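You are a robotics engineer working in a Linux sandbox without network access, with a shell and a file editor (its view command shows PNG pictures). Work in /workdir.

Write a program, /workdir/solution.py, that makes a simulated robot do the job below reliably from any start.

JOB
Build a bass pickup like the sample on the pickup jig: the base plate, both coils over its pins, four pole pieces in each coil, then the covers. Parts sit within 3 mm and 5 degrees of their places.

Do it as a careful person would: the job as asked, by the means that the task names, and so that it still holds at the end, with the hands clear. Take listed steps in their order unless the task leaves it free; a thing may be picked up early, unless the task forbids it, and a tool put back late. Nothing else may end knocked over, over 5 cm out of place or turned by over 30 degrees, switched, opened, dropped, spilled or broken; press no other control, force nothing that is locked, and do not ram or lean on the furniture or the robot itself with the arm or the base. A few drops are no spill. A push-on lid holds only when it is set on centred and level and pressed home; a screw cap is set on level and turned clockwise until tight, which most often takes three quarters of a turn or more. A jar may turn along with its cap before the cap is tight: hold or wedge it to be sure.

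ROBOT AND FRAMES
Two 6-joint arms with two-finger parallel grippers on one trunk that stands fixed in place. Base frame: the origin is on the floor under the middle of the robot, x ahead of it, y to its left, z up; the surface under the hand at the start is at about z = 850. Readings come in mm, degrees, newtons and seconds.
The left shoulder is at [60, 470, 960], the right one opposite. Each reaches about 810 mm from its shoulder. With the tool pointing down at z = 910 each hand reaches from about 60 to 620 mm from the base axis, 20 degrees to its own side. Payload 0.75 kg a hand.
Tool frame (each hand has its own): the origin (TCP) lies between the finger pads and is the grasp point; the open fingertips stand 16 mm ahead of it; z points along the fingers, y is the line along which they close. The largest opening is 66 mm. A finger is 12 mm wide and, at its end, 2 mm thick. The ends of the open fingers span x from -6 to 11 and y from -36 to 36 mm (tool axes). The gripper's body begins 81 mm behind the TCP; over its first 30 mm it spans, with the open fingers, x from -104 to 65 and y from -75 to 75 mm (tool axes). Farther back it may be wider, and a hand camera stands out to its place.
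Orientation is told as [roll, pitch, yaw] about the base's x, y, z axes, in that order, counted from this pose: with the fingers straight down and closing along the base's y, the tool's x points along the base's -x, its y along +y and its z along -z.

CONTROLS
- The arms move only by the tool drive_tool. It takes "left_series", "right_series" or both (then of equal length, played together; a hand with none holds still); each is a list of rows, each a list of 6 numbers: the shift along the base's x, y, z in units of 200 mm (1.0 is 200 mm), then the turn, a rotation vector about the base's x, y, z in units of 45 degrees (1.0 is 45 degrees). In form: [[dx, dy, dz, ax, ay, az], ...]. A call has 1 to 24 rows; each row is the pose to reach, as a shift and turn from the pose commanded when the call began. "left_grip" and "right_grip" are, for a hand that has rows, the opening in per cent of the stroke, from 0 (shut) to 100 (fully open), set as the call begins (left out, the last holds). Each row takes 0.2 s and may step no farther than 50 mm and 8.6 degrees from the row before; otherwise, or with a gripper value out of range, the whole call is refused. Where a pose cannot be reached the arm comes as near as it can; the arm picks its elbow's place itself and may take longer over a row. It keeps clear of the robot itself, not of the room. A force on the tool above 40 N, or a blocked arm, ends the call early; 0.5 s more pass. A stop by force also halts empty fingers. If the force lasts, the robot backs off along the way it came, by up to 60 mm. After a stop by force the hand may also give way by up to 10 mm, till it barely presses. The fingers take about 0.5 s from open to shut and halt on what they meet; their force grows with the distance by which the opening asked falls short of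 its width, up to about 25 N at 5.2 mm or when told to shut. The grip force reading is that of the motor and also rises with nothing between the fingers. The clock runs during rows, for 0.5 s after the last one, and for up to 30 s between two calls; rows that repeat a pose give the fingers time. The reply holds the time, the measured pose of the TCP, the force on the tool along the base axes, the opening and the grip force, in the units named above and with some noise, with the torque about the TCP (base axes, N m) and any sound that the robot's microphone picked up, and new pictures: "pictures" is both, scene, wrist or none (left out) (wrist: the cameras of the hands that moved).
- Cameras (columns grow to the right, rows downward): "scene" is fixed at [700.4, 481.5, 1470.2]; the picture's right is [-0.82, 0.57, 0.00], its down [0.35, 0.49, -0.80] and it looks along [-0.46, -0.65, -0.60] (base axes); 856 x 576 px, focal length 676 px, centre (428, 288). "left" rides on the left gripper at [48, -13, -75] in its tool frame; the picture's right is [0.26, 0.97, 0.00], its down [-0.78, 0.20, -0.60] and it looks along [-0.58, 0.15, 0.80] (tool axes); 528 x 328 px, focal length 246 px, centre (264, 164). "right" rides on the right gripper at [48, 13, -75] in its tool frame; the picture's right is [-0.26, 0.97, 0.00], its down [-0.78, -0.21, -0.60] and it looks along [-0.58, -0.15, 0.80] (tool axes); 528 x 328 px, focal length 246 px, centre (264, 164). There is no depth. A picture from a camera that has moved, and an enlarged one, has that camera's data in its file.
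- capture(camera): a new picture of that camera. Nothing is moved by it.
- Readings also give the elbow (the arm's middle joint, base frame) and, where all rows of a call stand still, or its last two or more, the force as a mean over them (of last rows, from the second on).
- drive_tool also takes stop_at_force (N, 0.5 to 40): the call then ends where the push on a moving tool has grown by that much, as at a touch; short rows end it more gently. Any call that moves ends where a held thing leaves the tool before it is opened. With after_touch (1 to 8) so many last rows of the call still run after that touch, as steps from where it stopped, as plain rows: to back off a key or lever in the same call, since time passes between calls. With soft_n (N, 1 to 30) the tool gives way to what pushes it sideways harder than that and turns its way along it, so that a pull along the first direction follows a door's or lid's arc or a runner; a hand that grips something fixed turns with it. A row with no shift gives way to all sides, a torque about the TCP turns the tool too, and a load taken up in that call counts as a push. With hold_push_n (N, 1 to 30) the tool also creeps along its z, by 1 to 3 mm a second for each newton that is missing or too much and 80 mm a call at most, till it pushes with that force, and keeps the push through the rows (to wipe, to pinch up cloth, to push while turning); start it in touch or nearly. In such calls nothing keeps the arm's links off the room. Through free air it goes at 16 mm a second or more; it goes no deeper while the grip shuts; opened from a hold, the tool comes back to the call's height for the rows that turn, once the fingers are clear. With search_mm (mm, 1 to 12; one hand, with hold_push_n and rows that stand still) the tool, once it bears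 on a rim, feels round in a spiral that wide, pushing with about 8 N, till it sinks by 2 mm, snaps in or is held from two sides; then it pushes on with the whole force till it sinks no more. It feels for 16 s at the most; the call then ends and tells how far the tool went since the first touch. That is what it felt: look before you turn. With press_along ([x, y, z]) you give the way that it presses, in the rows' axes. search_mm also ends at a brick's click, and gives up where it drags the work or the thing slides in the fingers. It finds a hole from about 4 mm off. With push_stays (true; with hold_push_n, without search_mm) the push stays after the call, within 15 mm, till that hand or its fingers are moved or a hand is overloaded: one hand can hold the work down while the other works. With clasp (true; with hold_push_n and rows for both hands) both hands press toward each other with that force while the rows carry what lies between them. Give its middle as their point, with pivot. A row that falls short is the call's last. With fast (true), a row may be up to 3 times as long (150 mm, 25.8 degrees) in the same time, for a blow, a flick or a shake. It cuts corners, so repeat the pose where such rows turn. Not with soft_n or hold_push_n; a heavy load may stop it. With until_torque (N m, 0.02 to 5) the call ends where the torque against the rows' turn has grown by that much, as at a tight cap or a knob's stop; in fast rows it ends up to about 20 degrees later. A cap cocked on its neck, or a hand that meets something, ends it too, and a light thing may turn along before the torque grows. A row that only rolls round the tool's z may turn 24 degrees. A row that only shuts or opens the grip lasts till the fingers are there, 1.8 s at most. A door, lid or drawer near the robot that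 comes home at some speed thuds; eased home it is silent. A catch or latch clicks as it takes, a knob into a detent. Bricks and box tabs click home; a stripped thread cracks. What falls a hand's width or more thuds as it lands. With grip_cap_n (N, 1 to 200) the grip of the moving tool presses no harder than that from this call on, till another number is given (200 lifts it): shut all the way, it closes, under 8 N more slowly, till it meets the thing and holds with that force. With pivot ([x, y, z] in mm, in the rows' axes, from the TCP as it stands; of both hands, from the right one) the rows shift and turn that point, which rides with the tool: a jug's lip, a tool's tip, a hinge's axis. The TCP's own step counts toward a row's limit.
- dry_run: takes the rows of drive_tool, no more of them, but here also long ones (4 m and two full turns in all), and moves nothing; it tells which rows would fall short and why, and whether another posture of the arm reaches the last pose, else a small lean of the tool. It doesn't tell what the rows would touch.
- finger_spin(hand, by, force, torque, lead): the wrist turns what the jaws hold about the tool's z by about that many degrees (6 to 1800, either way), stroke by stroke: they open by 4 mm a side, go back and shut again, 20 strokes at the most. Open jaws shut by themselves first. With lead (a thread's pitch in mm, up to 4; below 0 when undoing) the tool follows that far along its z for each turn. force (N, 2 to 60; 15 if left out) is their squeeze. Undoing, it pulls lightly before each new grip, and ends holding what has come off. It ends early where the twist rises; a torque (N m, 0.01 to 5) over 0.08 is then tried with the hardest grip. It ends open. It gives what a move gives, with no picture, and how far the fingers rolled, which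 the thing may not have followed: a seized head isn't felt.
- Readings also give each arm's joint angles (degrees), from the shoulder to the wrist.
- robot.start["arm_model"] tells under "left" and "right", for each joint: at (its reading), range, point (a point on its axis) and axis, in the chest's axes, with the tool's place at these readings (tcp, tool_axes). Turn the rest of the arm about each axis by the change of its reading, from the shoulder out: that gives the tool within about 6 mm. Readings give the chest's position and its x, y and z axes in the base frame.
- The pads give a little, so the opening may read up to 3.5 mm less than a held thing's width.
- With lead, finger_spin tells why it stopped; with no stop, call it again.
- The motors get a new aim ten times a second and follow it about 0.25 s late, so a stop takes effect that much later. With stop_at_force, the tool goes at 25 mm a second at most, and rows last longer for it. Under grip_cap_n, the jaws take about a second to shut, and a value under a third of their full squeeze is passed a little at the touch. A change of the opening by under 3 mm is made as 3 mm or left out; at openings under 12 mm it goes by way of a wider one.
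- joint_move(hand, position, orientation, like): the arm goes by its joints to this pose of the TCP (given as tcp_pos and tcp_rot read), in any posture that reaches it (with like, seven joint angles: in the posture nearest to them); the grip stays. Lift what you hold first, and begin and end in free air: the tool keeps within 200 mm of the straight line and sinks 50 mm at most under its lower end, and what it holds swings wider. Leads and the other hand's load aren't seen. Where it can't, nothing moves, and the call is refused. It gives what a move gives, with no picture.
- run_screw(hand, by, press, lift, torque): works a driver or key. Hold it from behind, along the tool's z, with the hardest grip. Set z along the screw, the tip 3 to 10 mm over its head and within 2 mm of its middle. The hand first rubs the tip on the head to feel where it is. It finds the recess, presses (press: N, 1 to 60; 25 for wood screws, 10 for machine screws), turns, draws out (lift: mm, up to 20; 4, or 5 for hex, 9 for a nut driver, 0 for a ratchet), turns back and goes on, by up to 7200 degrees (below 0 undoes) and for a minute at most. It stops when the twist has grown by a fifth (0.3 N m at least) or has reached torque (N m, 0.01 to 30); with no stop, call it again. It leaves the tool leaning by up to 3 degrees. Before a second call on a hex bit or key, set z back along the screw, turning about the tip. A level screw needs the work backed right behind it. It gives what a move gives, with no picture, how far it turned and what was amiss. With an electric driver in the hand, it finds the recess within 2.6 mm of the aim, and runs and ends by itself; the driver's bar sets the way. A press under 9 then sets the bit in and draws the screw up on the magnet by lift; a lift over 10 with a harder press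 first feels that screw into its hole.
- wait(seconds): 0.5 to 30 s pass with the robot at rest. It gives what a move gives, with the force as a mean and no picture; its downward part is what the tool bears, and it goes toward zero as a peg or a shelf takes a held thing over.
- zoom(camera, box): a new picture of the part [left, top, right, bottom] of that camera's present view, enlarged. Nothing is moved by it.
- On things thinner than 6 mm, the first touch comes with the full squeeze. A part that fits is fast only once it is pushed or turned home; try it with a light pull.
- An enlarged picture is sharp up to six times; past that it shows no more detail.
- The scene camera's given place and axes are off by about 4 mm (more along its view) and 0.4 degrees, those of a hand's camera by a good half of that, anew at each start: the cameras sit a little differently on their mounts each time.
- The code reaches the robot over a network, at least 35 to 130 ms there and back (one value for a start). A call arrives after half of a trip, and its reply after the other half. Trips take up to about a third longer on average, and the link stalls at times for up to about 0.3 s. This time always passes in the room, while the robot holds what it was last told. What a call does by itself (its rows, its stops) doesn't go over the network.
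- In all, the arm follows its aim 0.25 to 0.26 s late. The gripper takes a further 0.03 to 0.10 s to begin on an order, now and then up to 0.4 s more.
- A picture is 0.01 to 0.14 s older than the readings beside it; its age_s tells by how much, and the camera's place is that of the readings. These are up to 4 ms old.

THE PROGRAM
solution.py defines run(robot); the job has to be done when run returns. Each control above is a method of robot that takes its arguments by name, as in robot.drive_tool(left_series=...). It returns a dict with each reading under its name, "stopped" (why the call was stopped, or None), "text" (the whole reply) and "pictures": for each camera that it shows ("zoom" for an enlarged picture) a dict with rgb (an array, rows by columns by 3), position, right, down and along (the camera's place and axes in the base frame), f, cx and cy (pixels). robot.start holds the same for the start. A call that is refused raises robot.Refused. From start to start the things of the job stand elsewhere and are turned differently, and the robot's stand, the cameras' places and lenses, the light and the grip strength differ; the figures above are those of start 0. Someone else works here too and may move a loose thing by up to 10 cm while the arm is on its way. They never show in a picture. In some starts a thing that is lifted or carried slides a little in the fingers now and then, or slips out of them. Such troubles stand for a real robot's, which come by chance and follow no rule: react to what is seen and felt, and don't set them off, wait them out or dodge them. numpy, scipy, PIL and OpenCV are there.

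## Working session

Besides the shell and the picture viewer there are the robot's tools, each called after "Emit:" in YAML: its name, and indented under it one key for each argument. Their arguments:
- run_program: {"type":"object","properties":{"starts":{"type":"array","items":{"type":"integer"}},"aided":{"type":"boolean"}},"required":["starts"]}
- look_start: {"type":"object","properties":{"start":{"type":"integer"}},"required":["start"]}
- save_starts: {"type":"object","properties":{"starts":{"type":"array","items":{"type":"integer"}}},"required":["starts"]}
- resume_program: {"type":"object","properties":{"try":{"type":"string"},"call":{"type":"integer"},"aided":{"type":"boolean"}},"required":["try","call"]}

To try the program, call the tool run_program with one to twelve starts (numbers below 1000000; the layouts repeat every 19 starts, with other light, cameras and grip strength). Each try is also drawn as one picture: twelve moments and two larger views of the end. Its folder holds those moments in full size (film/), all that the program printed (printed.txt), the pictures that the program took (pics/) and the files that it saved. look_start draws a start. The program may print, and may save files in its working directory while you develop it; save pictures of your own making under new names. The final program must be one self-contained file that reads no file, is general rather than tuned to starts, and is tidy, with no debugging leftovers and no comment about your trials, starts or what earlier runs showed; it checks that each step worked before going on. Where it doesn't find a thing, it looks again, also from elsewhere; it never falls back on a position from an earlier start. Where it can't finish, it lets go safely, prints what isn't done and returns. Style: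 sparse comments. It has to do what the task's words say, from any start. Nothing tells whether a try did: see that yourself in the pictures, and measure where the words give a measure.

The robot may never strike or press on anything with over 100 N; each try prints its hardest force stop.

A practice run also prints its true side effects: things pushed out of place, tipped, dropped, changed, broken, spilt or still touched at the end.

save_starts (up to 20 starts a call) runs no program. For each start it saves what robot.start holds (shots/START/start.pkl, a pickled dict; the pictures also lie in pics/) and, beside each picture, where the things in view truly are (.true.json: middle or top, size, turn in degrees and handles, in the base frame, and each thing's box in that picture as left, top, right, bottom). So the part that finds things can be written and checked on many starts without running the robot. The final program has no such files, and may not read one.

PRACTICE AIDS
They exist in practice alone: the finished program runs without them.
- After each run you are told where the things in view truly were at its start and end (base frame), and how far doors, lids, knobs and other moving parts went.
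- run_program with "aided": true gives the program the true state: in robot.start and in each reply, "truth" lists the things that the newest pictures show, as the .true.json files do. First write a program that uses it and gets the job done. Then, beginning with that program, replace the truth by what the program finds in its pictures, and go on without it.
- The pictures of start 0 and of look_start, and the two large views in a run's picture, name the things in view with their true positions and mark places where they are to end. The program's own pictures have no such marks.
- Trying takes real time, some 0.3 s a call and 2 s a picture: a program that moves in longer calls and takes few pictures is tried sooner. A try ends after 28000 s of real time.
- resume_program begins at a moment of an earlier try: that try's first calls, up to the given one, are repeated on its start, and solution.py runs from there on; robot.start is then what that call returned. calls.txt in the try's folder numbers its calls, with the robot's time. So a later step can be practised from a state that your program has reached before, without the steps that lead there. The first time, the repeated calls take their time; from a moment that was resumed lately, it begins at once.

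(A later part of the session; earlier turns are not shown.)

Emit:
run_program:
  starts: [153,154,155,156,157,158,159,160,161,163,165,171]

```text
start 153: the program ran to its end; ended at 784 s after 764 calls; force stops 0; side effects: none; picture: runs/023_start153/film.png
truly, at the start (base frame, mm): base plate middle [428.0, 43.0, 867.0], turned -97.0 degrees; pickup coil middle [369.0, -295.0, 857.0], turned -129.0 degrees; pickup cover middle [393.0, -408.0, 858.0], turned 127.0 degrees; pole piece middle [471.0, 217.0, 859.0], turned 13.0 degrees; pole piece middle [431.0, 175.0, 859.0], turned 65.0 degrees; pole piece middle [401.0, 187.0, 859.0], turned -149.0 degrees; pole piece middle [505.0, 5.0, 867.0], turned -90.0 degrees; pickup coil middle [499.0, -371.0, 857.0], turned -76.0 degrees; pickup cover middle [611.0, -318.0, 858.0], turned 163.0 degrees; pole piece middle [376.0, 216.0, 859.0], turned -65.0 degrees; pole piece middle [484.0, 178.0, 859.0], turned -27.0 degrees; pole piece middle [545.0, 45.0, 867.0], turned -90.0 degrees; pole piece middle [545.0, 5.0, 867.0], turned -90.0 degrees; plate rest middle [428.0, 43.0, 856.0], turned -97.0 degrees; pole piece holder middle [525.0, 65.0, 857.0], turned -90.0 degrees; sample pickup middle [561.0, -150.0, 877.0], turned -90.0 degrees
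truly, at the end (base frame, mm): base plate middle [435.0, -150.0, 875.0], turned -90.0 degrees; pickup coil middle [418.0, -180.0, 881.0], turned -89.0 degrees; pickup cover middle [418.0, -181.0, 882.0], turned -89.0 degrees; pole piece middle [453.0, -126.0, 883.0], turned -167.0 degrees; pole piece middle [419.0, -162.0, 883.0], turned 79.0 degrees; pole piece middle [453.0, -114.0, 883.0], turned -134.0 degrees; pole piece middle [418.0, -199.0, 883.0], turned -45.0 degrees; pickup coil middle [453.0, -120.0, 881.0], turned -90.0 degrees; pickup cover middle [453.0, -120.0, 882.0], turned -90.0 degrees; pole piece middle [453.0, -138.0, 883.0], turned -50.0 degrees; pole piece middle [453.0, -102.0, 883.0], turned 94.0 degrees; pole piece middle [419.0, -174.0, 883.0], turned -75.0 degrees; pole piece middle [418.0, -187.0, 883.0], turned -60.0 degrees

start 154: the program ran to its end; ended at 541 s after 589 calls; force stops 0; side effects: none; picture: runs/023_start154/film.png
truly, at the start (base frame, mm): base plate middle [310.0, 115.0, 867.0], turned -90.0 degrees; pickup coil middle [328.0, -338.0, 857.0], turned -41.0 degrees; pickup cover middle [453.0, -294.0, 858.0], turned 53.0 degrees; pole piece middle [365.0, 119.0, 859.0], turned -49.0 degrees; pole piece middle [328.0, 245.0, 859.0], turned -160.0 degrees; pole piece middle [455.0, 248.0, 859.0], turned -99.0 degrees; pole piece middle [413.0, 45.0, 867.0], turned -99.0 degrees; pickup coil middle [279.0, -409.0, 857.0], turned -30.0 degrees; pickup cover middle [254.0, -290.0, 858.0], turned -98.0 degrees; pole piece middle [274.0, 242.0, 859.0], turned -76.0 degrees; pole piece middle [402.0, 228.0, 859.0], turned 43.0 degrees; pole piece middle [373.0, 161.0, 859.0], turned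 87.0 degrees; pole piece middle [453.0, 39.0, 867.0], turned -99.0 degrees; plate rest middle [310.0, 115.0, 856.0], turned -90.0 degrees; pole piece holder middle [442.0, 101.0, 857.0], turned -99.0 degrees; sample pickup middle [461.0, -100.0, 877.0], turned -90.0 degrees
truly, at the end (base frame, mm): base plate middle [335.0, -100.0, 875.0], turned -90.0 degrees; pickup coil middle [317.0, -129.0, 881.0], turned 90.0 degrees; pickup cover middle [351.0, -69.0, 882.0], turned 90.0 degrees; pole piece middle [317.0, -124.0, 883.0], turned -10.0 degrees; pole piece middle [351.0, -76.0, 883.0], turned -24.0 degrees; pole piece middle [352.0, -51.0, 883.0], turned -160.0 degrees; pole piece middle [317.0, -147.0, 883.0], turned -62.0 degrees; pickup coil middle [351.0, -69.0, 881.0], turned 90.0 degrees; pickup cover middle [317.0, -130.0, 882.0], turned -90.0 degrees; pole piece middle [351.0, -64.0, 883.0], turned 58.0 degrees; pole piece middle [352.0, -87.0, 883.0], turned -165.0 degrees; pole piece middle [318.0, -111.0, 883.0], turned 104.0 degrees; pole piece middle [317.0, -135.0, 883.0], turned -61.0 degrees; plate rest middle [310.0, 115.0, 856.0], turned -90.0 degrees; nine-volt battery middle [585.0, -265.0, 874.0], turned -117.0 degrees
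truly, parts that move: workbox handle turns from 0 (shut) to 72 (open) degrees: -0 at the start, -0 to -0 on the way, -0 at the end; front workbox catch turns from 0 (shut) to 180 (open) degrees: 0 at the start, 0 to 0 on the way, 0 at the end

start 155: the program ran to its end; ended at 521 s after 551 calls; force stops 0; side effects: none; picture: runs/023_start155/film.png
truly, at the start (base frame, mm): base plate middle [310.0, 15.0, 867.0], turned -90.0 degrees; pickup coil middle [262.0, -118.0, 857.0], turned -98.0 degrees; pickup cover middle [501.0, -349.0, 858.0], turned 126.0 degrees; pole piece middle [249.0, 67.0, 859.0], turned -118.0 degrees; pole piece middle [288.0, 132.0, 859.0], turned -117.0 degrees; pole piece middle [399.0, 189.0, 859.0], turned -173.0 degrees; pole piece middle [421.0, -31.0, 867.0], turned -94.0 degrees; pickup coil middle [356.0, -452.0, 857.0], turned 117.0 degrees; pickup cover middle [297.0, -370.0, 858.0], turned 164.0 degrees; pole piece middle [463.0, 115.0, 859.0], turned 160.0 degrees; pole piece middle [368.0, 51.0, 859.0], turned -141.0 degrees; pole piece middle [247.0, 31.0, 859.0], turned 83.0 degrees; pole piece middle [461.0, -34.0, 867.0], turned -94.0 degrees; plate rest middle [310.0, 15.0, 856.0], turned -90.0 degrees; sample pickup middle [461.0, -200.0, 877.0], turned -90.0 degrees; pole piece holder middle [446.0, 28.0, 857.0], turned -94.0 degrees
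truly, at the end (base frame, mm): base plate middle [335.0, -200.0, 875.0], turned 90.0 degrees; pickup coil middle [352.0, -170.0, 881.0], turned -90.0 degrees; pickup cover middle [318.0, -230.0, 882.0], turned -90.0 degrees; pole piece middle [318.0, -248.0, 883.0], turned -102.0 degrees; pole piece middle [318.0, -236.0, 883.0], turned -103.0 degrees; pole piece middle [319.0, -212.0, 883.0], turned -159.0 degrees; pole piece middle [352.0, -188.0, 883.0], turned 105.0 degrees; pickup coil middle [318.0, -230.0, 881.0], turned -90.0 degrees; pickup cover middle [352.0, -171.0, 882.0], turned -90.0 degrees; pole piece middle [319.0, -224.0, 883.0], turned -169.0 degrees; pole piece middle [352.0, -164.0, 883.0], turned 71.0 degrees; pole piece middle [351.0, -153.0, 883.0], turned 99.0 degrees; pole piece middle [352.0, -176.0, 883.0], turned 151.0 degrees; sample pickup middle [461.0, -200.0, 877.0], turned -90.0 degrees; nine-volt battery middle [585.0, -365.0, 874.0], turned -117.0 degrees
truly, parts that move: front workbox catch turns from 0 (shut) to 180 (open) degrees: 0 at the start, 0 to 0 on the way, 0 at the end

start 156: the program ran to its end; ended at 647 s after 701 calls; force stops 0; side effects: none; picture: runs/023_start156/film.png
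truly, at the start (base frame, mm): base plate middle [362.0, -10.0, 867.0], turned -91.0 degrees; pickup coil middle [328.0, -362.0, 857.0], turned 83.0 degrees; pickup cover middle [429.0, -356.0, 858.0], turned 108.0 degrees; pole piece middle [304.0, 5.0, 859.0], turned 81.0 degrees; pole piece middle [414.0, 161.0, 859.0], turned 21.0 degrees; pole piece middle [460.0, 144.0, 859.0], turned -80.0 degrees; pole piece middle [466.0, -28.0, 867.0], turned -94.0 degrees; pickup coil middle [368.0, -441.0, 857.0], turned 161.0 degrees; pickup cover middle [318.0, -219.0, 858.0], turned -82.0 degrees; pole piece middle [404.0, 95.0, 859.0], turned 123.0 degrees; pole piece middle [516.0, 166.0, 859.0], turned 54.0 degrees; pole piece middle [438.0, 25.0, 854.0], turned -130.0 degrees; pole piece middle [506.0, -31.0, 867.0], turned -94.0 degrees; plate rest middle [362.0, -10.0, 856.0], turned -91.0 degrees; pole piece holder middle [491.0, 30.0, 857.0], turned -94.0 degrees; sample pickup middle [511.0, -200.0, 877.0], turned -90.0 degrees
truly, at the end (base frame, mm): base plate middle [385.0, -200.0, 875.0], turned 90.0 degrees; pickup coil middle [403.0, -169.0, 881.0], turned 90.0 degrees; pickup cover middle [369.0, -229.0, 882.0], turned -90.0 degrees; pole piece middle [403.0, -151.0, 883.0], turned 108.0 degrees; pole piece middle [369.0, -223.0, 883.0], turned 52.0 degrees; pole piece middle [369.0, -235.0, 883.0], turned -50.0 degrees; pole piece middle [402.0, -187.0, 883.0], turned -44.0 degrees; pickup coil middle [369.0, -229.0, 881.0], turned -90.0 degrees; pickup cover middle [403.0, -169.0, 882.0], turned -90.0 degrees; pole piece middle [369.0, -247.0, 883.0], turned 155.0 degrees; pole piece middle [369.0, -211.0, 883.0], turned 70.0 degrees; pole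 piece middle [403.0, -163.0, 883.0], turned -44.0 degrees; pole piece middle [403.0, -175.0, 883.0], turned -45.0 degrees; sample pickup middle [511.0, -200.0, 877.0], turned -90.0 degrees; nine-volt battery middle [635.0, -365.0, 874.0], turned -117.0 degrees
truly, parts that move: workbox handle turns from 0 (shut) to 72 (open) degrees: -0 at the start, -0 to -0 on the way, -0 at the end

start 157: the program ran to its end; ended at 584 s after 570 calls; force stops 0; side effects: none; picture: runs/023_start157/film.png
truly, at the start (base frame, mm): base plate middle [312.0, 11.0, 867.0], turned -90.0 degrees; pickup coil middle [499.0, -371.0, 857.0], turned -18.0 degrees; pickup cover middle [328.0, -428.0, 858.0], turned 121.0 degrees; pole piece middle [250.0, 101.0, 859.0], turned 82.0 degrees; pole piece middle [267.0, 142.0, 859.0], turned 55.0 degrees; pole piece middle [242.0, 40.0, 859.0], turned 4.0 degrees; pole piece middle [414.0, -50.0, 867.0], turned -87.0 degrees; pickup coil middle [422.0, -410.0, 857.0], turned 128.0 degrees; pickup cover middle [295.0, -331.0, 858.0], turned -97.0 degrees; pole piece middle [338.0, 151.0, 859.0], turned 158.0 degrees; pole piece middle [368.0, 4.0, 859.0], turned -102.0 degrees; pole piece middle [381.0, 141.0, 859.0], turned -98.0 degrees; pole piece middle [454.0, -48.0, 867.0], turned -87.0 degrees; plate rest middle [312.0, 11.0, 856.0], turned -90.0 degrees; pole piece holder middle [431.0, 11.0, 857.0], turned -87.0 degrees; sample pickup middle [461.0, -200.0, 877.0], turned -90.0 degrees
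truly, at the end (base frame, mm): base plate middle [335.0, -200.0, 875.0], turned 90.0 degrees; pickup coil middle [352.0, -170.0, 881.0], turned 90.0 degrees; pickup cover middle [318.0, -230.0, 882.0], turned -90.0 degrees; pole piece middle [319.0, -247.0, 883.0], turned 100.0 degrees; pole piece middle [318.0, -236.0, 883.0], turned -104.0 degrees; pole piece middle [352.0, -152.0, 883.0], turned 19.0 degrees; pole piece middle [352.0, -188.0, 883.0], turned 165.0 degrees; pickup coil middle [319.0, -230.0, 881.0], turned -90.0 degrees; pickup cover middle [352.0, -170.0, 882.0], turned -90.0 degrees; pole piece middle [319.0, -212.0, 883.0], turned 149.0 degrees; pole piece middle [352.0, -164.0, 883.0], turned -73.0 degrees; pole piece middle [319.0, -224.0, 883.0], turned -81.0 degrees; pole piece middle [352.0, -176.0, 883.0], turned 119.0 degrees; nine-volt battery middle [585.0, -365.0, 874.0], turned -117.0 degrees; sample pickup middle [461.0, -200.0, 877.0], turned -90.0 degrees; guitar pick middle [562.0, 255.0, 851.0], turned -90.0 degrees
truly, parts that move: workbox handle turns from 0 (shut) to 72 (open) degrees: -0 at the start, -0 to -0 on the way, -0 at the end

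start 158: the program ran to its end; ended at 869 s after 800 calls; force stops 0; side effects: none; picture: runs/023_start158/film.png
truly, at the start (base frame, mm): base plate middle [418.0, 108.0, 867.0], turned -91.0 degrees; pickup coil middle [575.0, -249.0, 857.0], turned 97.0 degrees; pickup cover middle [357.0, -52.0, 858.0], turned 111.0 degrees; pole piece middle [360.0, 134.0, 859.0], turned 139.0 degrees; pole piece middle [445.0, 230.0, 859.0], turned -139.0 degrees; pole piece middle [568.0, 139.0, 859.0], turned -55.0 degrees; pole piece middle [505.0, 55.0, 867.0], turned -90.0 degrees; pickup coil middle [486.0, -369.0, 857.0], turned 54.0 degrees; pickup cover middle [467.0, -274.0, 858.0], turned 98.0 degrees; pole piece middle [538.0, 257.0, 859.0], turned -68.0 degrees; pole piece middle [429.0, 284.0, 859.0], turned 150.0 degrees; pole piece middle [545.0, 95.0, 867.0], turned -90.0 degrees; pole piece middle [545.0, 55.0, 867.0], turned -90.0 degrees; plate rest middle [418.0, 108.0, 856.0], turned -91.0 degrees; pole piece holder middle [525.0, 115.0, 857.0], turned -90.0 degrees; sample pickup middle [561.0, -100.0, 877.0], turned -90.0 degrees
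truly, at the end (base frame, mm): base plate middle [435.0, -100.0, 875.0], turned -90.0 degrees; pickup coil middle [418.0, -130.0, 881.0], turned -90.0 degrees; pickup cover middle [418.0, -129.0, 882.0], turned 90.0 degrees; pole piece middle [418.0, -112.0, 883.0], turned 155.0 degrees; pole piece middle [452.0, -52.0, 883.0], turned 162.0 degrees; pole piece middle [453.0, -64.0, 883.0], turned -74.0 degrees; pole piece middle [418.0, -148.0, 883.0], turned -74.0 degrees; pickup coil middle [452.0, -70.0, 881.0], turned -90.0 degrees; pickup cover middle [452.0, -70.0, 882.0], turned -89.0 degrees; pole piece middle [453.0, -76.0, 883.0], turned -76.0 degrees; pole piece middle [453.0, -88.0, 883.0], turned 151.0 degrees; pole piece middle [418.0, -124.0, 883.0], turned 90.0 degrees; pole piece middle [418.0, -136.0, 883.0], turned -60.0 degrees

start 159: the program ran to its end; ended at 657 s after 655 calls; force stops 0; side effects: none; picture: runs/023_start159/film.png
truly, at the start (base frame, mm): base plate middle [295.0, 61.0, 867.0], turned -86.0 degrees; pickup coil middle [270.0, -321.0, 857.0], turned -60.0 degrees; pickup cover middle [493.0, -307.0, 858.0], turned -87.0 degrees; pole piece middle [356.0, 81.0, 859.0], turned 63.0 degrees; pole piece middle [405.0, 246.0, 859.0], turned 73.0 degrees; pole piece middle [405.0, 45.0, 867.0], turned -90.0 degrees; pole piece middle [405.0, 5.0, 867.0], turned -90.0 degrees; pickup coil middle [371.0, -393.0, 857.0], turned -112.0 degrees; pickup cover middle [434.0, -400.0, 858.0], turned 105.0 degrees; pole piece middle [406.0, 180.0, 859.0], turned -111.0 degrees; pole piece middle [331.0, 167.0, 859.0], turned 177.0 degrees; pole piece middle [339.0, 198.0, 859.0], turned -180.0 degrees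; pole piece middle [445.0, 5.0, 867.0], turned -90.0 degrees; plate rest middle [295.0, 61.0, 856.0], turned -86.0 degrees; sample pickup middle [461.0, -150.0, 877.0], turned -90.0 degrees; pole piece holder middle [425.0, 65.0, 857.0], turned -90.0 degrees
truly, at the end (base frame, mm): base plate middle [335.0, -150.0, 875.0], turned 90.0 degrees; pickup coil middle [352.0, -119.0, 881.0], turned -90.0 degrees; pickup cover middle [353.0, -119.0, 882.0], turned -89.0 degrees; pole piece middle [352.0, -101.0, 883.0], turned 95.0 degrees; pole piece middle [318.0, -162.0, 883.0], turned 76.0 degrees; pole piece middle [352.0, -113.0, 883.0], turned -59.0 degrees; pole piece middle [352.0, -137.0, 883.0], turned -59.0 degrees; pickup coil middle [318.0, -180.0, 881.0], turned -89.0 degrees; pickup cover middle [318.0, -180.0, 882.0], turned -89.0 degrees; pole piece middle [319.0, -186.0, 883.0], turned 70.0 degrees; pole piece middle [319.0, -198.0, 883.0], turned -167.0 degrees; pole piece middle [318.0, -174.0, 883.0], turned 151.0 degrees; pole piece middle [352.0, -125.0, 883.0], turned -44.0 degrees; nine-volt battery middle [585.0, -315.0, 874.0], turned -117.0 degrees; guitar pick middle [562.0, 305.0, 851.0], turned -90.0 degrees; guitar pick middle [548.0, 258.0, 851.0], turned -53.0 degrees
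truly, parts that move: workbox handle turns from 0 (shut) to 72 (open) degrees: -0 at the start, -0 to -0 on the way, -0 at the end; front workbox catch turns from 0 (shut) to 180 (open) degrees: 0 at the start, 0 to 0 on the way, 0 at the end

start 160: the program ran to its end; ended at 812 s after 756 calls; force stops 0; side effects: none; picture: runs/023_start160/film.png
truly, at the start (base frame, mm): base plate middle [410.0, 165.0, 867.0], turned -90.0 degrees; pickup coil middle [363.0, -80.0, 857.0], turned 63.0 degrees; pickup cover middle [590.0, -182.0, 858.0], turned -146.0 degrees; pole piece middle [543.0, 147.0, 868.0], turned -43.0 degrees; pole piece middle [382.0, 264.0, 859.0], turned -3.0 degrees; pole piece middle [541.0, 305.0, 859.0], turned 105.0 degrees; pole piece middle [505.0, 105.0, 867.0], turned -90.0 degrees; pickup coil middle [449.0, -270.0, 857.0], turned -155.0 degrees; pickup cover middle [446.0, -196.0, 858.0], turned 145.0 degrees; pole piece middle [483.0, 292.0, 859.0], turned 45.0 degrees; pole piece middle [468.0, 233.0, 859.0], turned 165.0 degrees; pole piece middle [341.0, 181.0, 859.0], turned -148.0 degrees; pole piece middle [545.0, 105.0, 867.0], turned -90.0 degrees; plate rest middle [410.0, 165.0, 856.0], turned -90.0 degrees; pole piece holder middle [525.0, 165.0, 857.0], turned -90.0 degrees; guitar pick middle [648.0, 358.0, 851.0], turned -53.0 degrees
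truly, at the end (base frame, mm): base plate middle [435.0, -50.0, 875.0], turned -90.0 degrees; pickup coil middle [452.0, -19.0, 881.0], turned 90.0 degrees; pickup cover middle [419.0, -79.0, 882.0], turned -89.0 degrees; pole piece middle [453.0, -14.0, 883.0], turned -47.0 degrees; pole piece middle [418.0, -74.0, 883.0], turned -3.0 degrees; pole piece middle [418.0, -98.0, 883.0], turned 92.0 degrees; pole piece middle [452.0, -37.0, 883.0], turned -76.0 degrees; pickup coil middle [419.0, -79.0, 881.0], turned 90.0 degrees; pickup cover middle [453.0, -19.0, 882.0], turned -90.0 degrees; pole piece middle [418.0, -86.0, 883.0], turned -134.0 degrees; pole piece middle [419.0, -61.0, 883.0], turned 75.0 degrees; pole piece middle [452.0, -2.0, 883.0], turned -12.0 degrees; pole piece middle [453.0, -26.0, 883.0], turned 166.0 degrees; plate rest middle [410.0, 165.0, 856.0], turned -90.0 degrees

start 161: the program ran to its end; ended at 664 s after 684 calls; force stops 0; side effects: none; picture: runs/023_start161/film.png
truly, at the start (base frame, mm): base plate middle [347.0, 160.0, 867.0], turned -92.0 degrees; pickup coil middle [337.0, -239.0, 857.0], turned -110.0 degrees; pickup cover middle [495.0, -349.0, 858.0], turned -2.0 degrees; pole piece middle [415.0, 203.0, 859.0], turned 34.0 degrees; pole piece middle [326.0, 280.0, 859.0], turned 175.0 degrees; pole piece middle [331.0, 333.0, 859.0], turned 84.0 degrees; pole piece middle [455.0, 105.0, 867.0], turned -90.0 degrees; pickup coil middle [544.0, -242.0, 857.0], turned -146.0 degrees; pickup cover middle [453.0, -195.0, 858.0], turned 83.0 degrees; pole piece middle [519.0, 164.0, 859.0], turned 103.0 degrees; pole piece middle [413.0, 141.0, 859.0], turned -96.0 degrees; pole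 piece middle [516.0, 301.0, 859.0], turned 125.0 degrees; pole piece middle [495.0, 105.0, 867.0], turned -90.0 degrees; plate rest middle [347.0, 160.0, 856.0], turned -92.0 degrees; sample pickup middle [511.0, -50.0, 877.0], turned -90.0 degrees; pole piece holder middle [475.0, 165.0, 857.0], turned -90.0 degrees
truly, at the end (base frame, mm): base plate middle [385.0, -50.0, 875.0], turned 90.0 degrees; pickup coil middle [368.0, -80.0, 881.0], turned -90.0 degrees; pickup cover middle [369.0, -80.0, 882.0], turned 90.0 degrees; pole piece middle [369.0, -97.0, 883.0], turned 36.0 degrees; pole piece middle [369.0, -85.0, 883.0], turned 173.0 degrees; pole piece middle [369.0, -62.0, 883.0], turned 16.0 degrees; pole piece middle [402.0, -38.0, 884.0], turned -75.0 degrees; pickup coil middle [402.0, -20.0, 881.0], turned -90.0 degrees; pickup cover middle [403.0, -21.0, 882.0], turned -90.0 degrees; pole piece middle [403.0, -2.0, 883.0], turned 14.0 degrees; pole piece middle [402.0, -14.0, 883.0], turned -138.0 degrees; pole piece middle [368.0, -73.0, 883.0], turned -41.0 degrees; pole piece middle [403.0, -26.0, 884.0], turned 151.0 degrees; plate rest middle [347.0, 160.0, 856.0], turned -92.0 degrees; guitar pick middle [598.0, 358.0, 851.0], turned -53.0 degrees; guitar pick middle [612.0, 405.0, 851.0], turned -90.0 degrees
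Trying again: the coil is not where it was

start 163: the program ran to its end; ended at 493 s after 532 calls; force stops 0; side effects: none; picture: runs/023_start163/film.png
truly, at the start (base frame, mm): base plate middle [332.0, 174.0, 867.0], turned -84.0 degrees; pickup coil middle [254.0, -123.0, 857.0], turned 38.0 degrees; pickup cover middle [518.0, -208.0, 858.0], turned 172.0 degrees; pole piece middle [459.0, 266.0, 859.0], turned 179.0 degrees; pole piece middle [430.0, 337.0, 859.0], turned 85.0 degrees; pole piece middle [377.0, 306.0, 859.0], turned -8.0 degrees; pole piece middle [415.0, 92.0, 867.0], turned -86.0 degrees; pickup coil middle [265.0, -265.0, 857.0], turned 109.0 degrees; pickup cover middle [393.0, -249.0, 858.0], turned -126.0 degrees; pole piece middle [350.0, 337.0, 859.0], turned 122.0 degrees; pole piece middle [261.0, 167.0, 859.0], turned 127.0 degrees; pole piece middle [315.0, 286.0, 859.0], turned 16.0 degrees; pole piece middle [454.0, 95.0, 867.0], turned -86.0 degrees; plate rest middle [332.0, 174.0, 856.0], turned -84.0 degrees; spare pickup middle [619.0, -318.0, 859.0], turned -70.0 degrees; pole piece holder middle [431.0, 153.0, 857.0], turned -86.0 degrees
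truly, at the end (base frame, mm): base plate middle [335.0, -50.0, 875.0], turned 90.0 degrees; pickup coil middle [353.0, -20.0, 881.0], turned -90.0 degrees; pickup cover middle [319.0, -80.0, 882.0], turned -90.0 degrees; pole piece middle [353.0, -38.0, 883.0], turned -27.0 degrees; pole piece middle [319.0, -62.0, 883.0], turned -96.0 degrees; pole piece middle [319.0, -85.0, 883.0], turned 141.0 degrees; pole piece middle [353.0, -2.0, 883.0], turned 45.0 degrees; pickup coil middle [319.0, -79.0, 881.0], turned 90.0 degrees; pickup cover middle [353.0, -20.0, 882.0], turned 90.0 degrees; pole piece middle [318.0, -73.0, 884.0], turned 63.0 degrees; pole piece middle [352.0, -26.0, 883.0], turned 107.0 degrees; pole piece middle [319.0, -97.0, 883.0], turned -29.0 degrees; pole piece middle [352.0, -14.0, 883.0], turned 135.0 degrees; plate rest middle [332.0, 174.0, 856.0], turned -84.0 degrees; pole piece holder middle [431.0, 153.0, 857.0], turned -86.0 degrees; guitar pick middle [546.0, 227.0, 851.0], turned 21.0 degrees

start 165: the program ran to its end; ended at 461 s after 520 calls; force stops 0; side effects: none; picture: runs/023_start165/film.png
truly, at the start (base frame, mm): base plate middle [360.0, -35.0, 867.0], turned -90.0 degrees; pickup coil middle [544.0, -409.0, 857.0], turned 160.0 degrees; pickup cover middle [435.0, -381.0, 858.0], turned 10.0 degrees; pole piece middle [298.0, 46.0, 859.0], turned -71.0 degrees; pole piece middle [415.0, 57.0, 859.0], turned -88.0 degrees; pole piece middle [425.0, -22.0, 859.0], turned -172.0 degrees; pole piece middle [473.0, -110.0, 867.0], turned -92.0 degrees; pickup coil middle [352.0, -486.0, 857.0], turned 69.0 degrees; pickup cover middle [458.0, -504.0, 858.0], turned -115.0 degrees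; pole piece middle [376.0, 95.0, 859.0], turned -150.0 degrees; pole piece middle [296.0, -20.0, 859.0], turned -70.0 degrees; pole piece middle [306.0, 81.0, 859.0], turned 140.0 degrees; pole piece middle [513.0, -112.0, 867.0], turned -92.0 degrees; plate rest middle [360.0, -35.0, 856.0], turned -90.0 degrees; sample pickup middle [511.0, -250.0, 877.0], turned -90.0 degrees; pole piece holder middle [496.0, -51.0, 857.0], turned -92.0 degrees
truly, at the end (base frame, mm): base plate middle [385.0, -250.0, 875.0], turned 90.0 degrees; pickup coil middle [403.0, -219.0, 881.0], turned -90.0 degrees; pickup cover middle [402.0, -220.0, 882.0], turned 90.0 degrees; pole piece middle [369.0, -297.0, 883.0], turned 155.0 degrees; pole piece middle [369.0, -285.0, 883.0], turned 123.0 degrees; pole piece middle [403.0, -213.0, 883.0], turned 70.0 degrees; pole piece middle [403.0, -237.0, 883.0], turned 105.0 degrees; pickup coil middle [369.0, -279.0, 881.0], turned 90.0 degrees; pickup cover middle [369.0, -280.0, 882.0], turned -89.0 degrees; pole piece middle [369.0, -261.0, 883.0], turned -119.0 degrees; pole piece middle [403.0, -201.0, 884.0], turned -40.0 degrees; pole piece middle [368.0, -273.0, 883.0], turned -13.0 degrees; pole piece middle [403.0, -225.0, 883.0], turned 120.0 degrees; sample pickup middle [511.0, -250.0, 877.0], turned -90.0 degrees; nine-volt battery middle [635.0, -415.0, 874.0], turned -117.0 degrees
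truly, parts that move: workbox handle turns from 0 (shut) to 72 (open) degrees: -0 at the start, -0 to -0 on the way, -0 at the end; test button slides from 0 (shut) to 4 (open) mm: -0 at the start, -0 to -0 on the way, -0 at the end

start 171: the program ran to its end; ended at 581 s after 637 calls; force stops 0; side effects: none; picture: runs/023_start171/film.png
truly, at the start (base frame, mm): base plate middle [358.0, -41.0, 867.0], turned -83.0 degrees; pickup coil middle [304.0, -284.0, 857.0], turned 56.0 degrees; pickup cover middle [458.0, -545.0, 858.0], turned -158.0 degrees; pole piece middle [419.0, 115.0, 859.0], turned -102.0 degrees; pole piece middle [499.0, 97.0, 859.0], turned -14.0 degrees; pole piece middle [422.0, -43.0, 859.0], turned -103.0 degrees; pole piece middle [455.0, -95.0, 867.0], turned -90.0 degrees; pickup coil middle [450.0, -431.0, 857.0], turned -26.0 degrees; pickup cover middle [536.0, -457.0, 858.0], turned -167.0 degrees; pole piece middle [319.0, 79.0, 859.0], turned 73.0 degrees; pole piece middle [454.0, 135.0, 859.0], turned -10.0 degrees; pole piece middle [492.0, 126.0, 859.0], turned 106.0 degrees; pole piece middle [495.0, -95.0, 867.0], turned -90.0 degrees; plate rest middle [358.0, -41.0, 856.0], turned -83.0 degrees; pole piece holder middle [475.0, -35.0, 857.0], turned -90.0 degrees; sample pickup middle [511.0, -250.0, 877.0], turned -90.0 degrees
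truly, at the end (base frame, mm): base plate middle [385.0, -250.0, 875.0], turned 90.0 degrees; pickup coil middle [402.0, -221.0, 881.0], turned 90.0 degrees; pickup cover middle [368.0, -280.0, 882.0], turned -89.0 degrees; pole piece middle [368.0, -286.0, 883.0], turned 78.0 degrees; pole piece middle [368.0, -298.0, 883.0], turned 2.0 degrees; pole piece middle [402.0, -215.0, 883.0], turned 153.0 degrees; pole piece middle [402.0, -238.0, 883.0], turned -120.0 degrees; pickup coil middle [368.0, -280.0, 881.0], turned 90.0 degrees; pickup cover middle [403.0, -221.0, 882.0], turned -90.0 degrees; pole piece middle [402.0, -203.0, 883.0], turned 104.0 degrees; pole piece middle [368.0, -274.0, 883.0], turned -6.0 degrees; pole piece middle [368.0, -262.0, 883.0], turned 120.0 degrees; pole piece middle [402.0, -226.0, 883.0], turned 120.0 degrees; sample pickup middle [511.0, -250.0, 877.0], turned -90.0 degrees; nine-volt battery middle [635.0, -415.0, 874.0], turned -117.0 degrees
truly, parts that move: workbox handle turns from 0 (shut) to 72 (open) degrees: -0 at the start, -0 to -0 on the way, -0 at the end
```

```bash
cd /workdir; ls -la solution.py; wc -l solution.py; python3 -m py_compile solution.py && echo compiles; grep -nE "open\(|np\.load|pickle|imread|imwrite|truth|TODO|DEBUG" solution.py; ls -d runs/023_*; for d in runs/023_*; do echo "== $d"; cat $d/printed.txt; done; ls runs/023_start161; ls -la --time-style=full-iso runs/023_start153 | head
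```

```text
-rw-r--r-- 1 agent agent 95576 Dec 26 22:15 solution.py
1938 solution.py
compiles
runs/023_start153
runs/023_start154
runs/023_start155
runs/023_start156
runs/023_start157
runs/023_start158
runs/023_start159
runs/023_start160
runs/023_start161
runs/023_start163
runs/023_start165
runs/023_start171
== runs/023_start153
== runs/023_start154
== runs/023_start155
== runs/023_start156
== runs/023_start157
== runs/023_start158
== runs/023_start159
== runs/023_start160
== runs/023_start161
Trying again: the coil is not where it was
== runs/023_start163
== runs/023_start165
== runs/023_start171
calls.txt
film
film.png
pics
printed.txt
solution.py
total 1668
drwxr-xr-x   4 agent agent    4096 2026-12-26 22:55:35.540473584 +0000 .
drwxr-xr-x 155 agent agent    4096 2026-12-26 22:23:55.272473584 +0000 ..
-rw-r--r--   1 agent agent   16052 1970-01-01 00:00:00.000000000 +0000 calls.txt
drwxr-xr-x   2 agent agent    4096 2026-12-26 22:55:35.376473584 +0000 film
-rw-r--r--   1 agent agent 1566844 1970-01-01 00:00:00.000000000 +0000 film.png
drwxr-xr-x   2 agent agent   12288 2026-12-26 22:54:10.678161541 +0000 pics
-rw-r--r--   1 agent agent       0 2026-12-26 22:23:10.855106545 +0000 printed.txt
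-rw-r--r--   1 agent agent   95576 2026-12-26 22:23:10.188531819 +0000 solution.py
```

View /workdir/runs/023_start161/film.png

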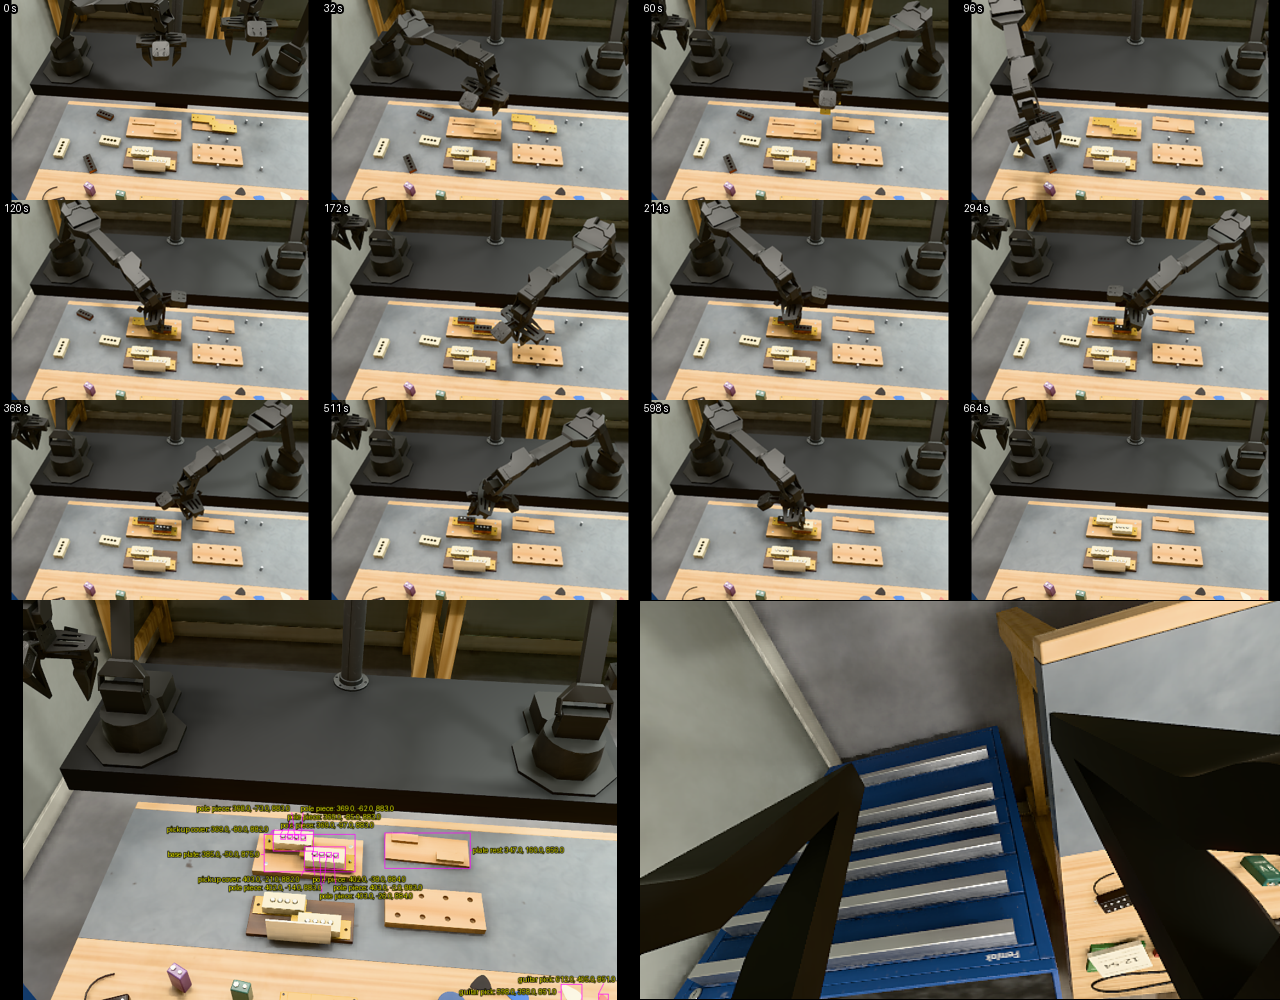

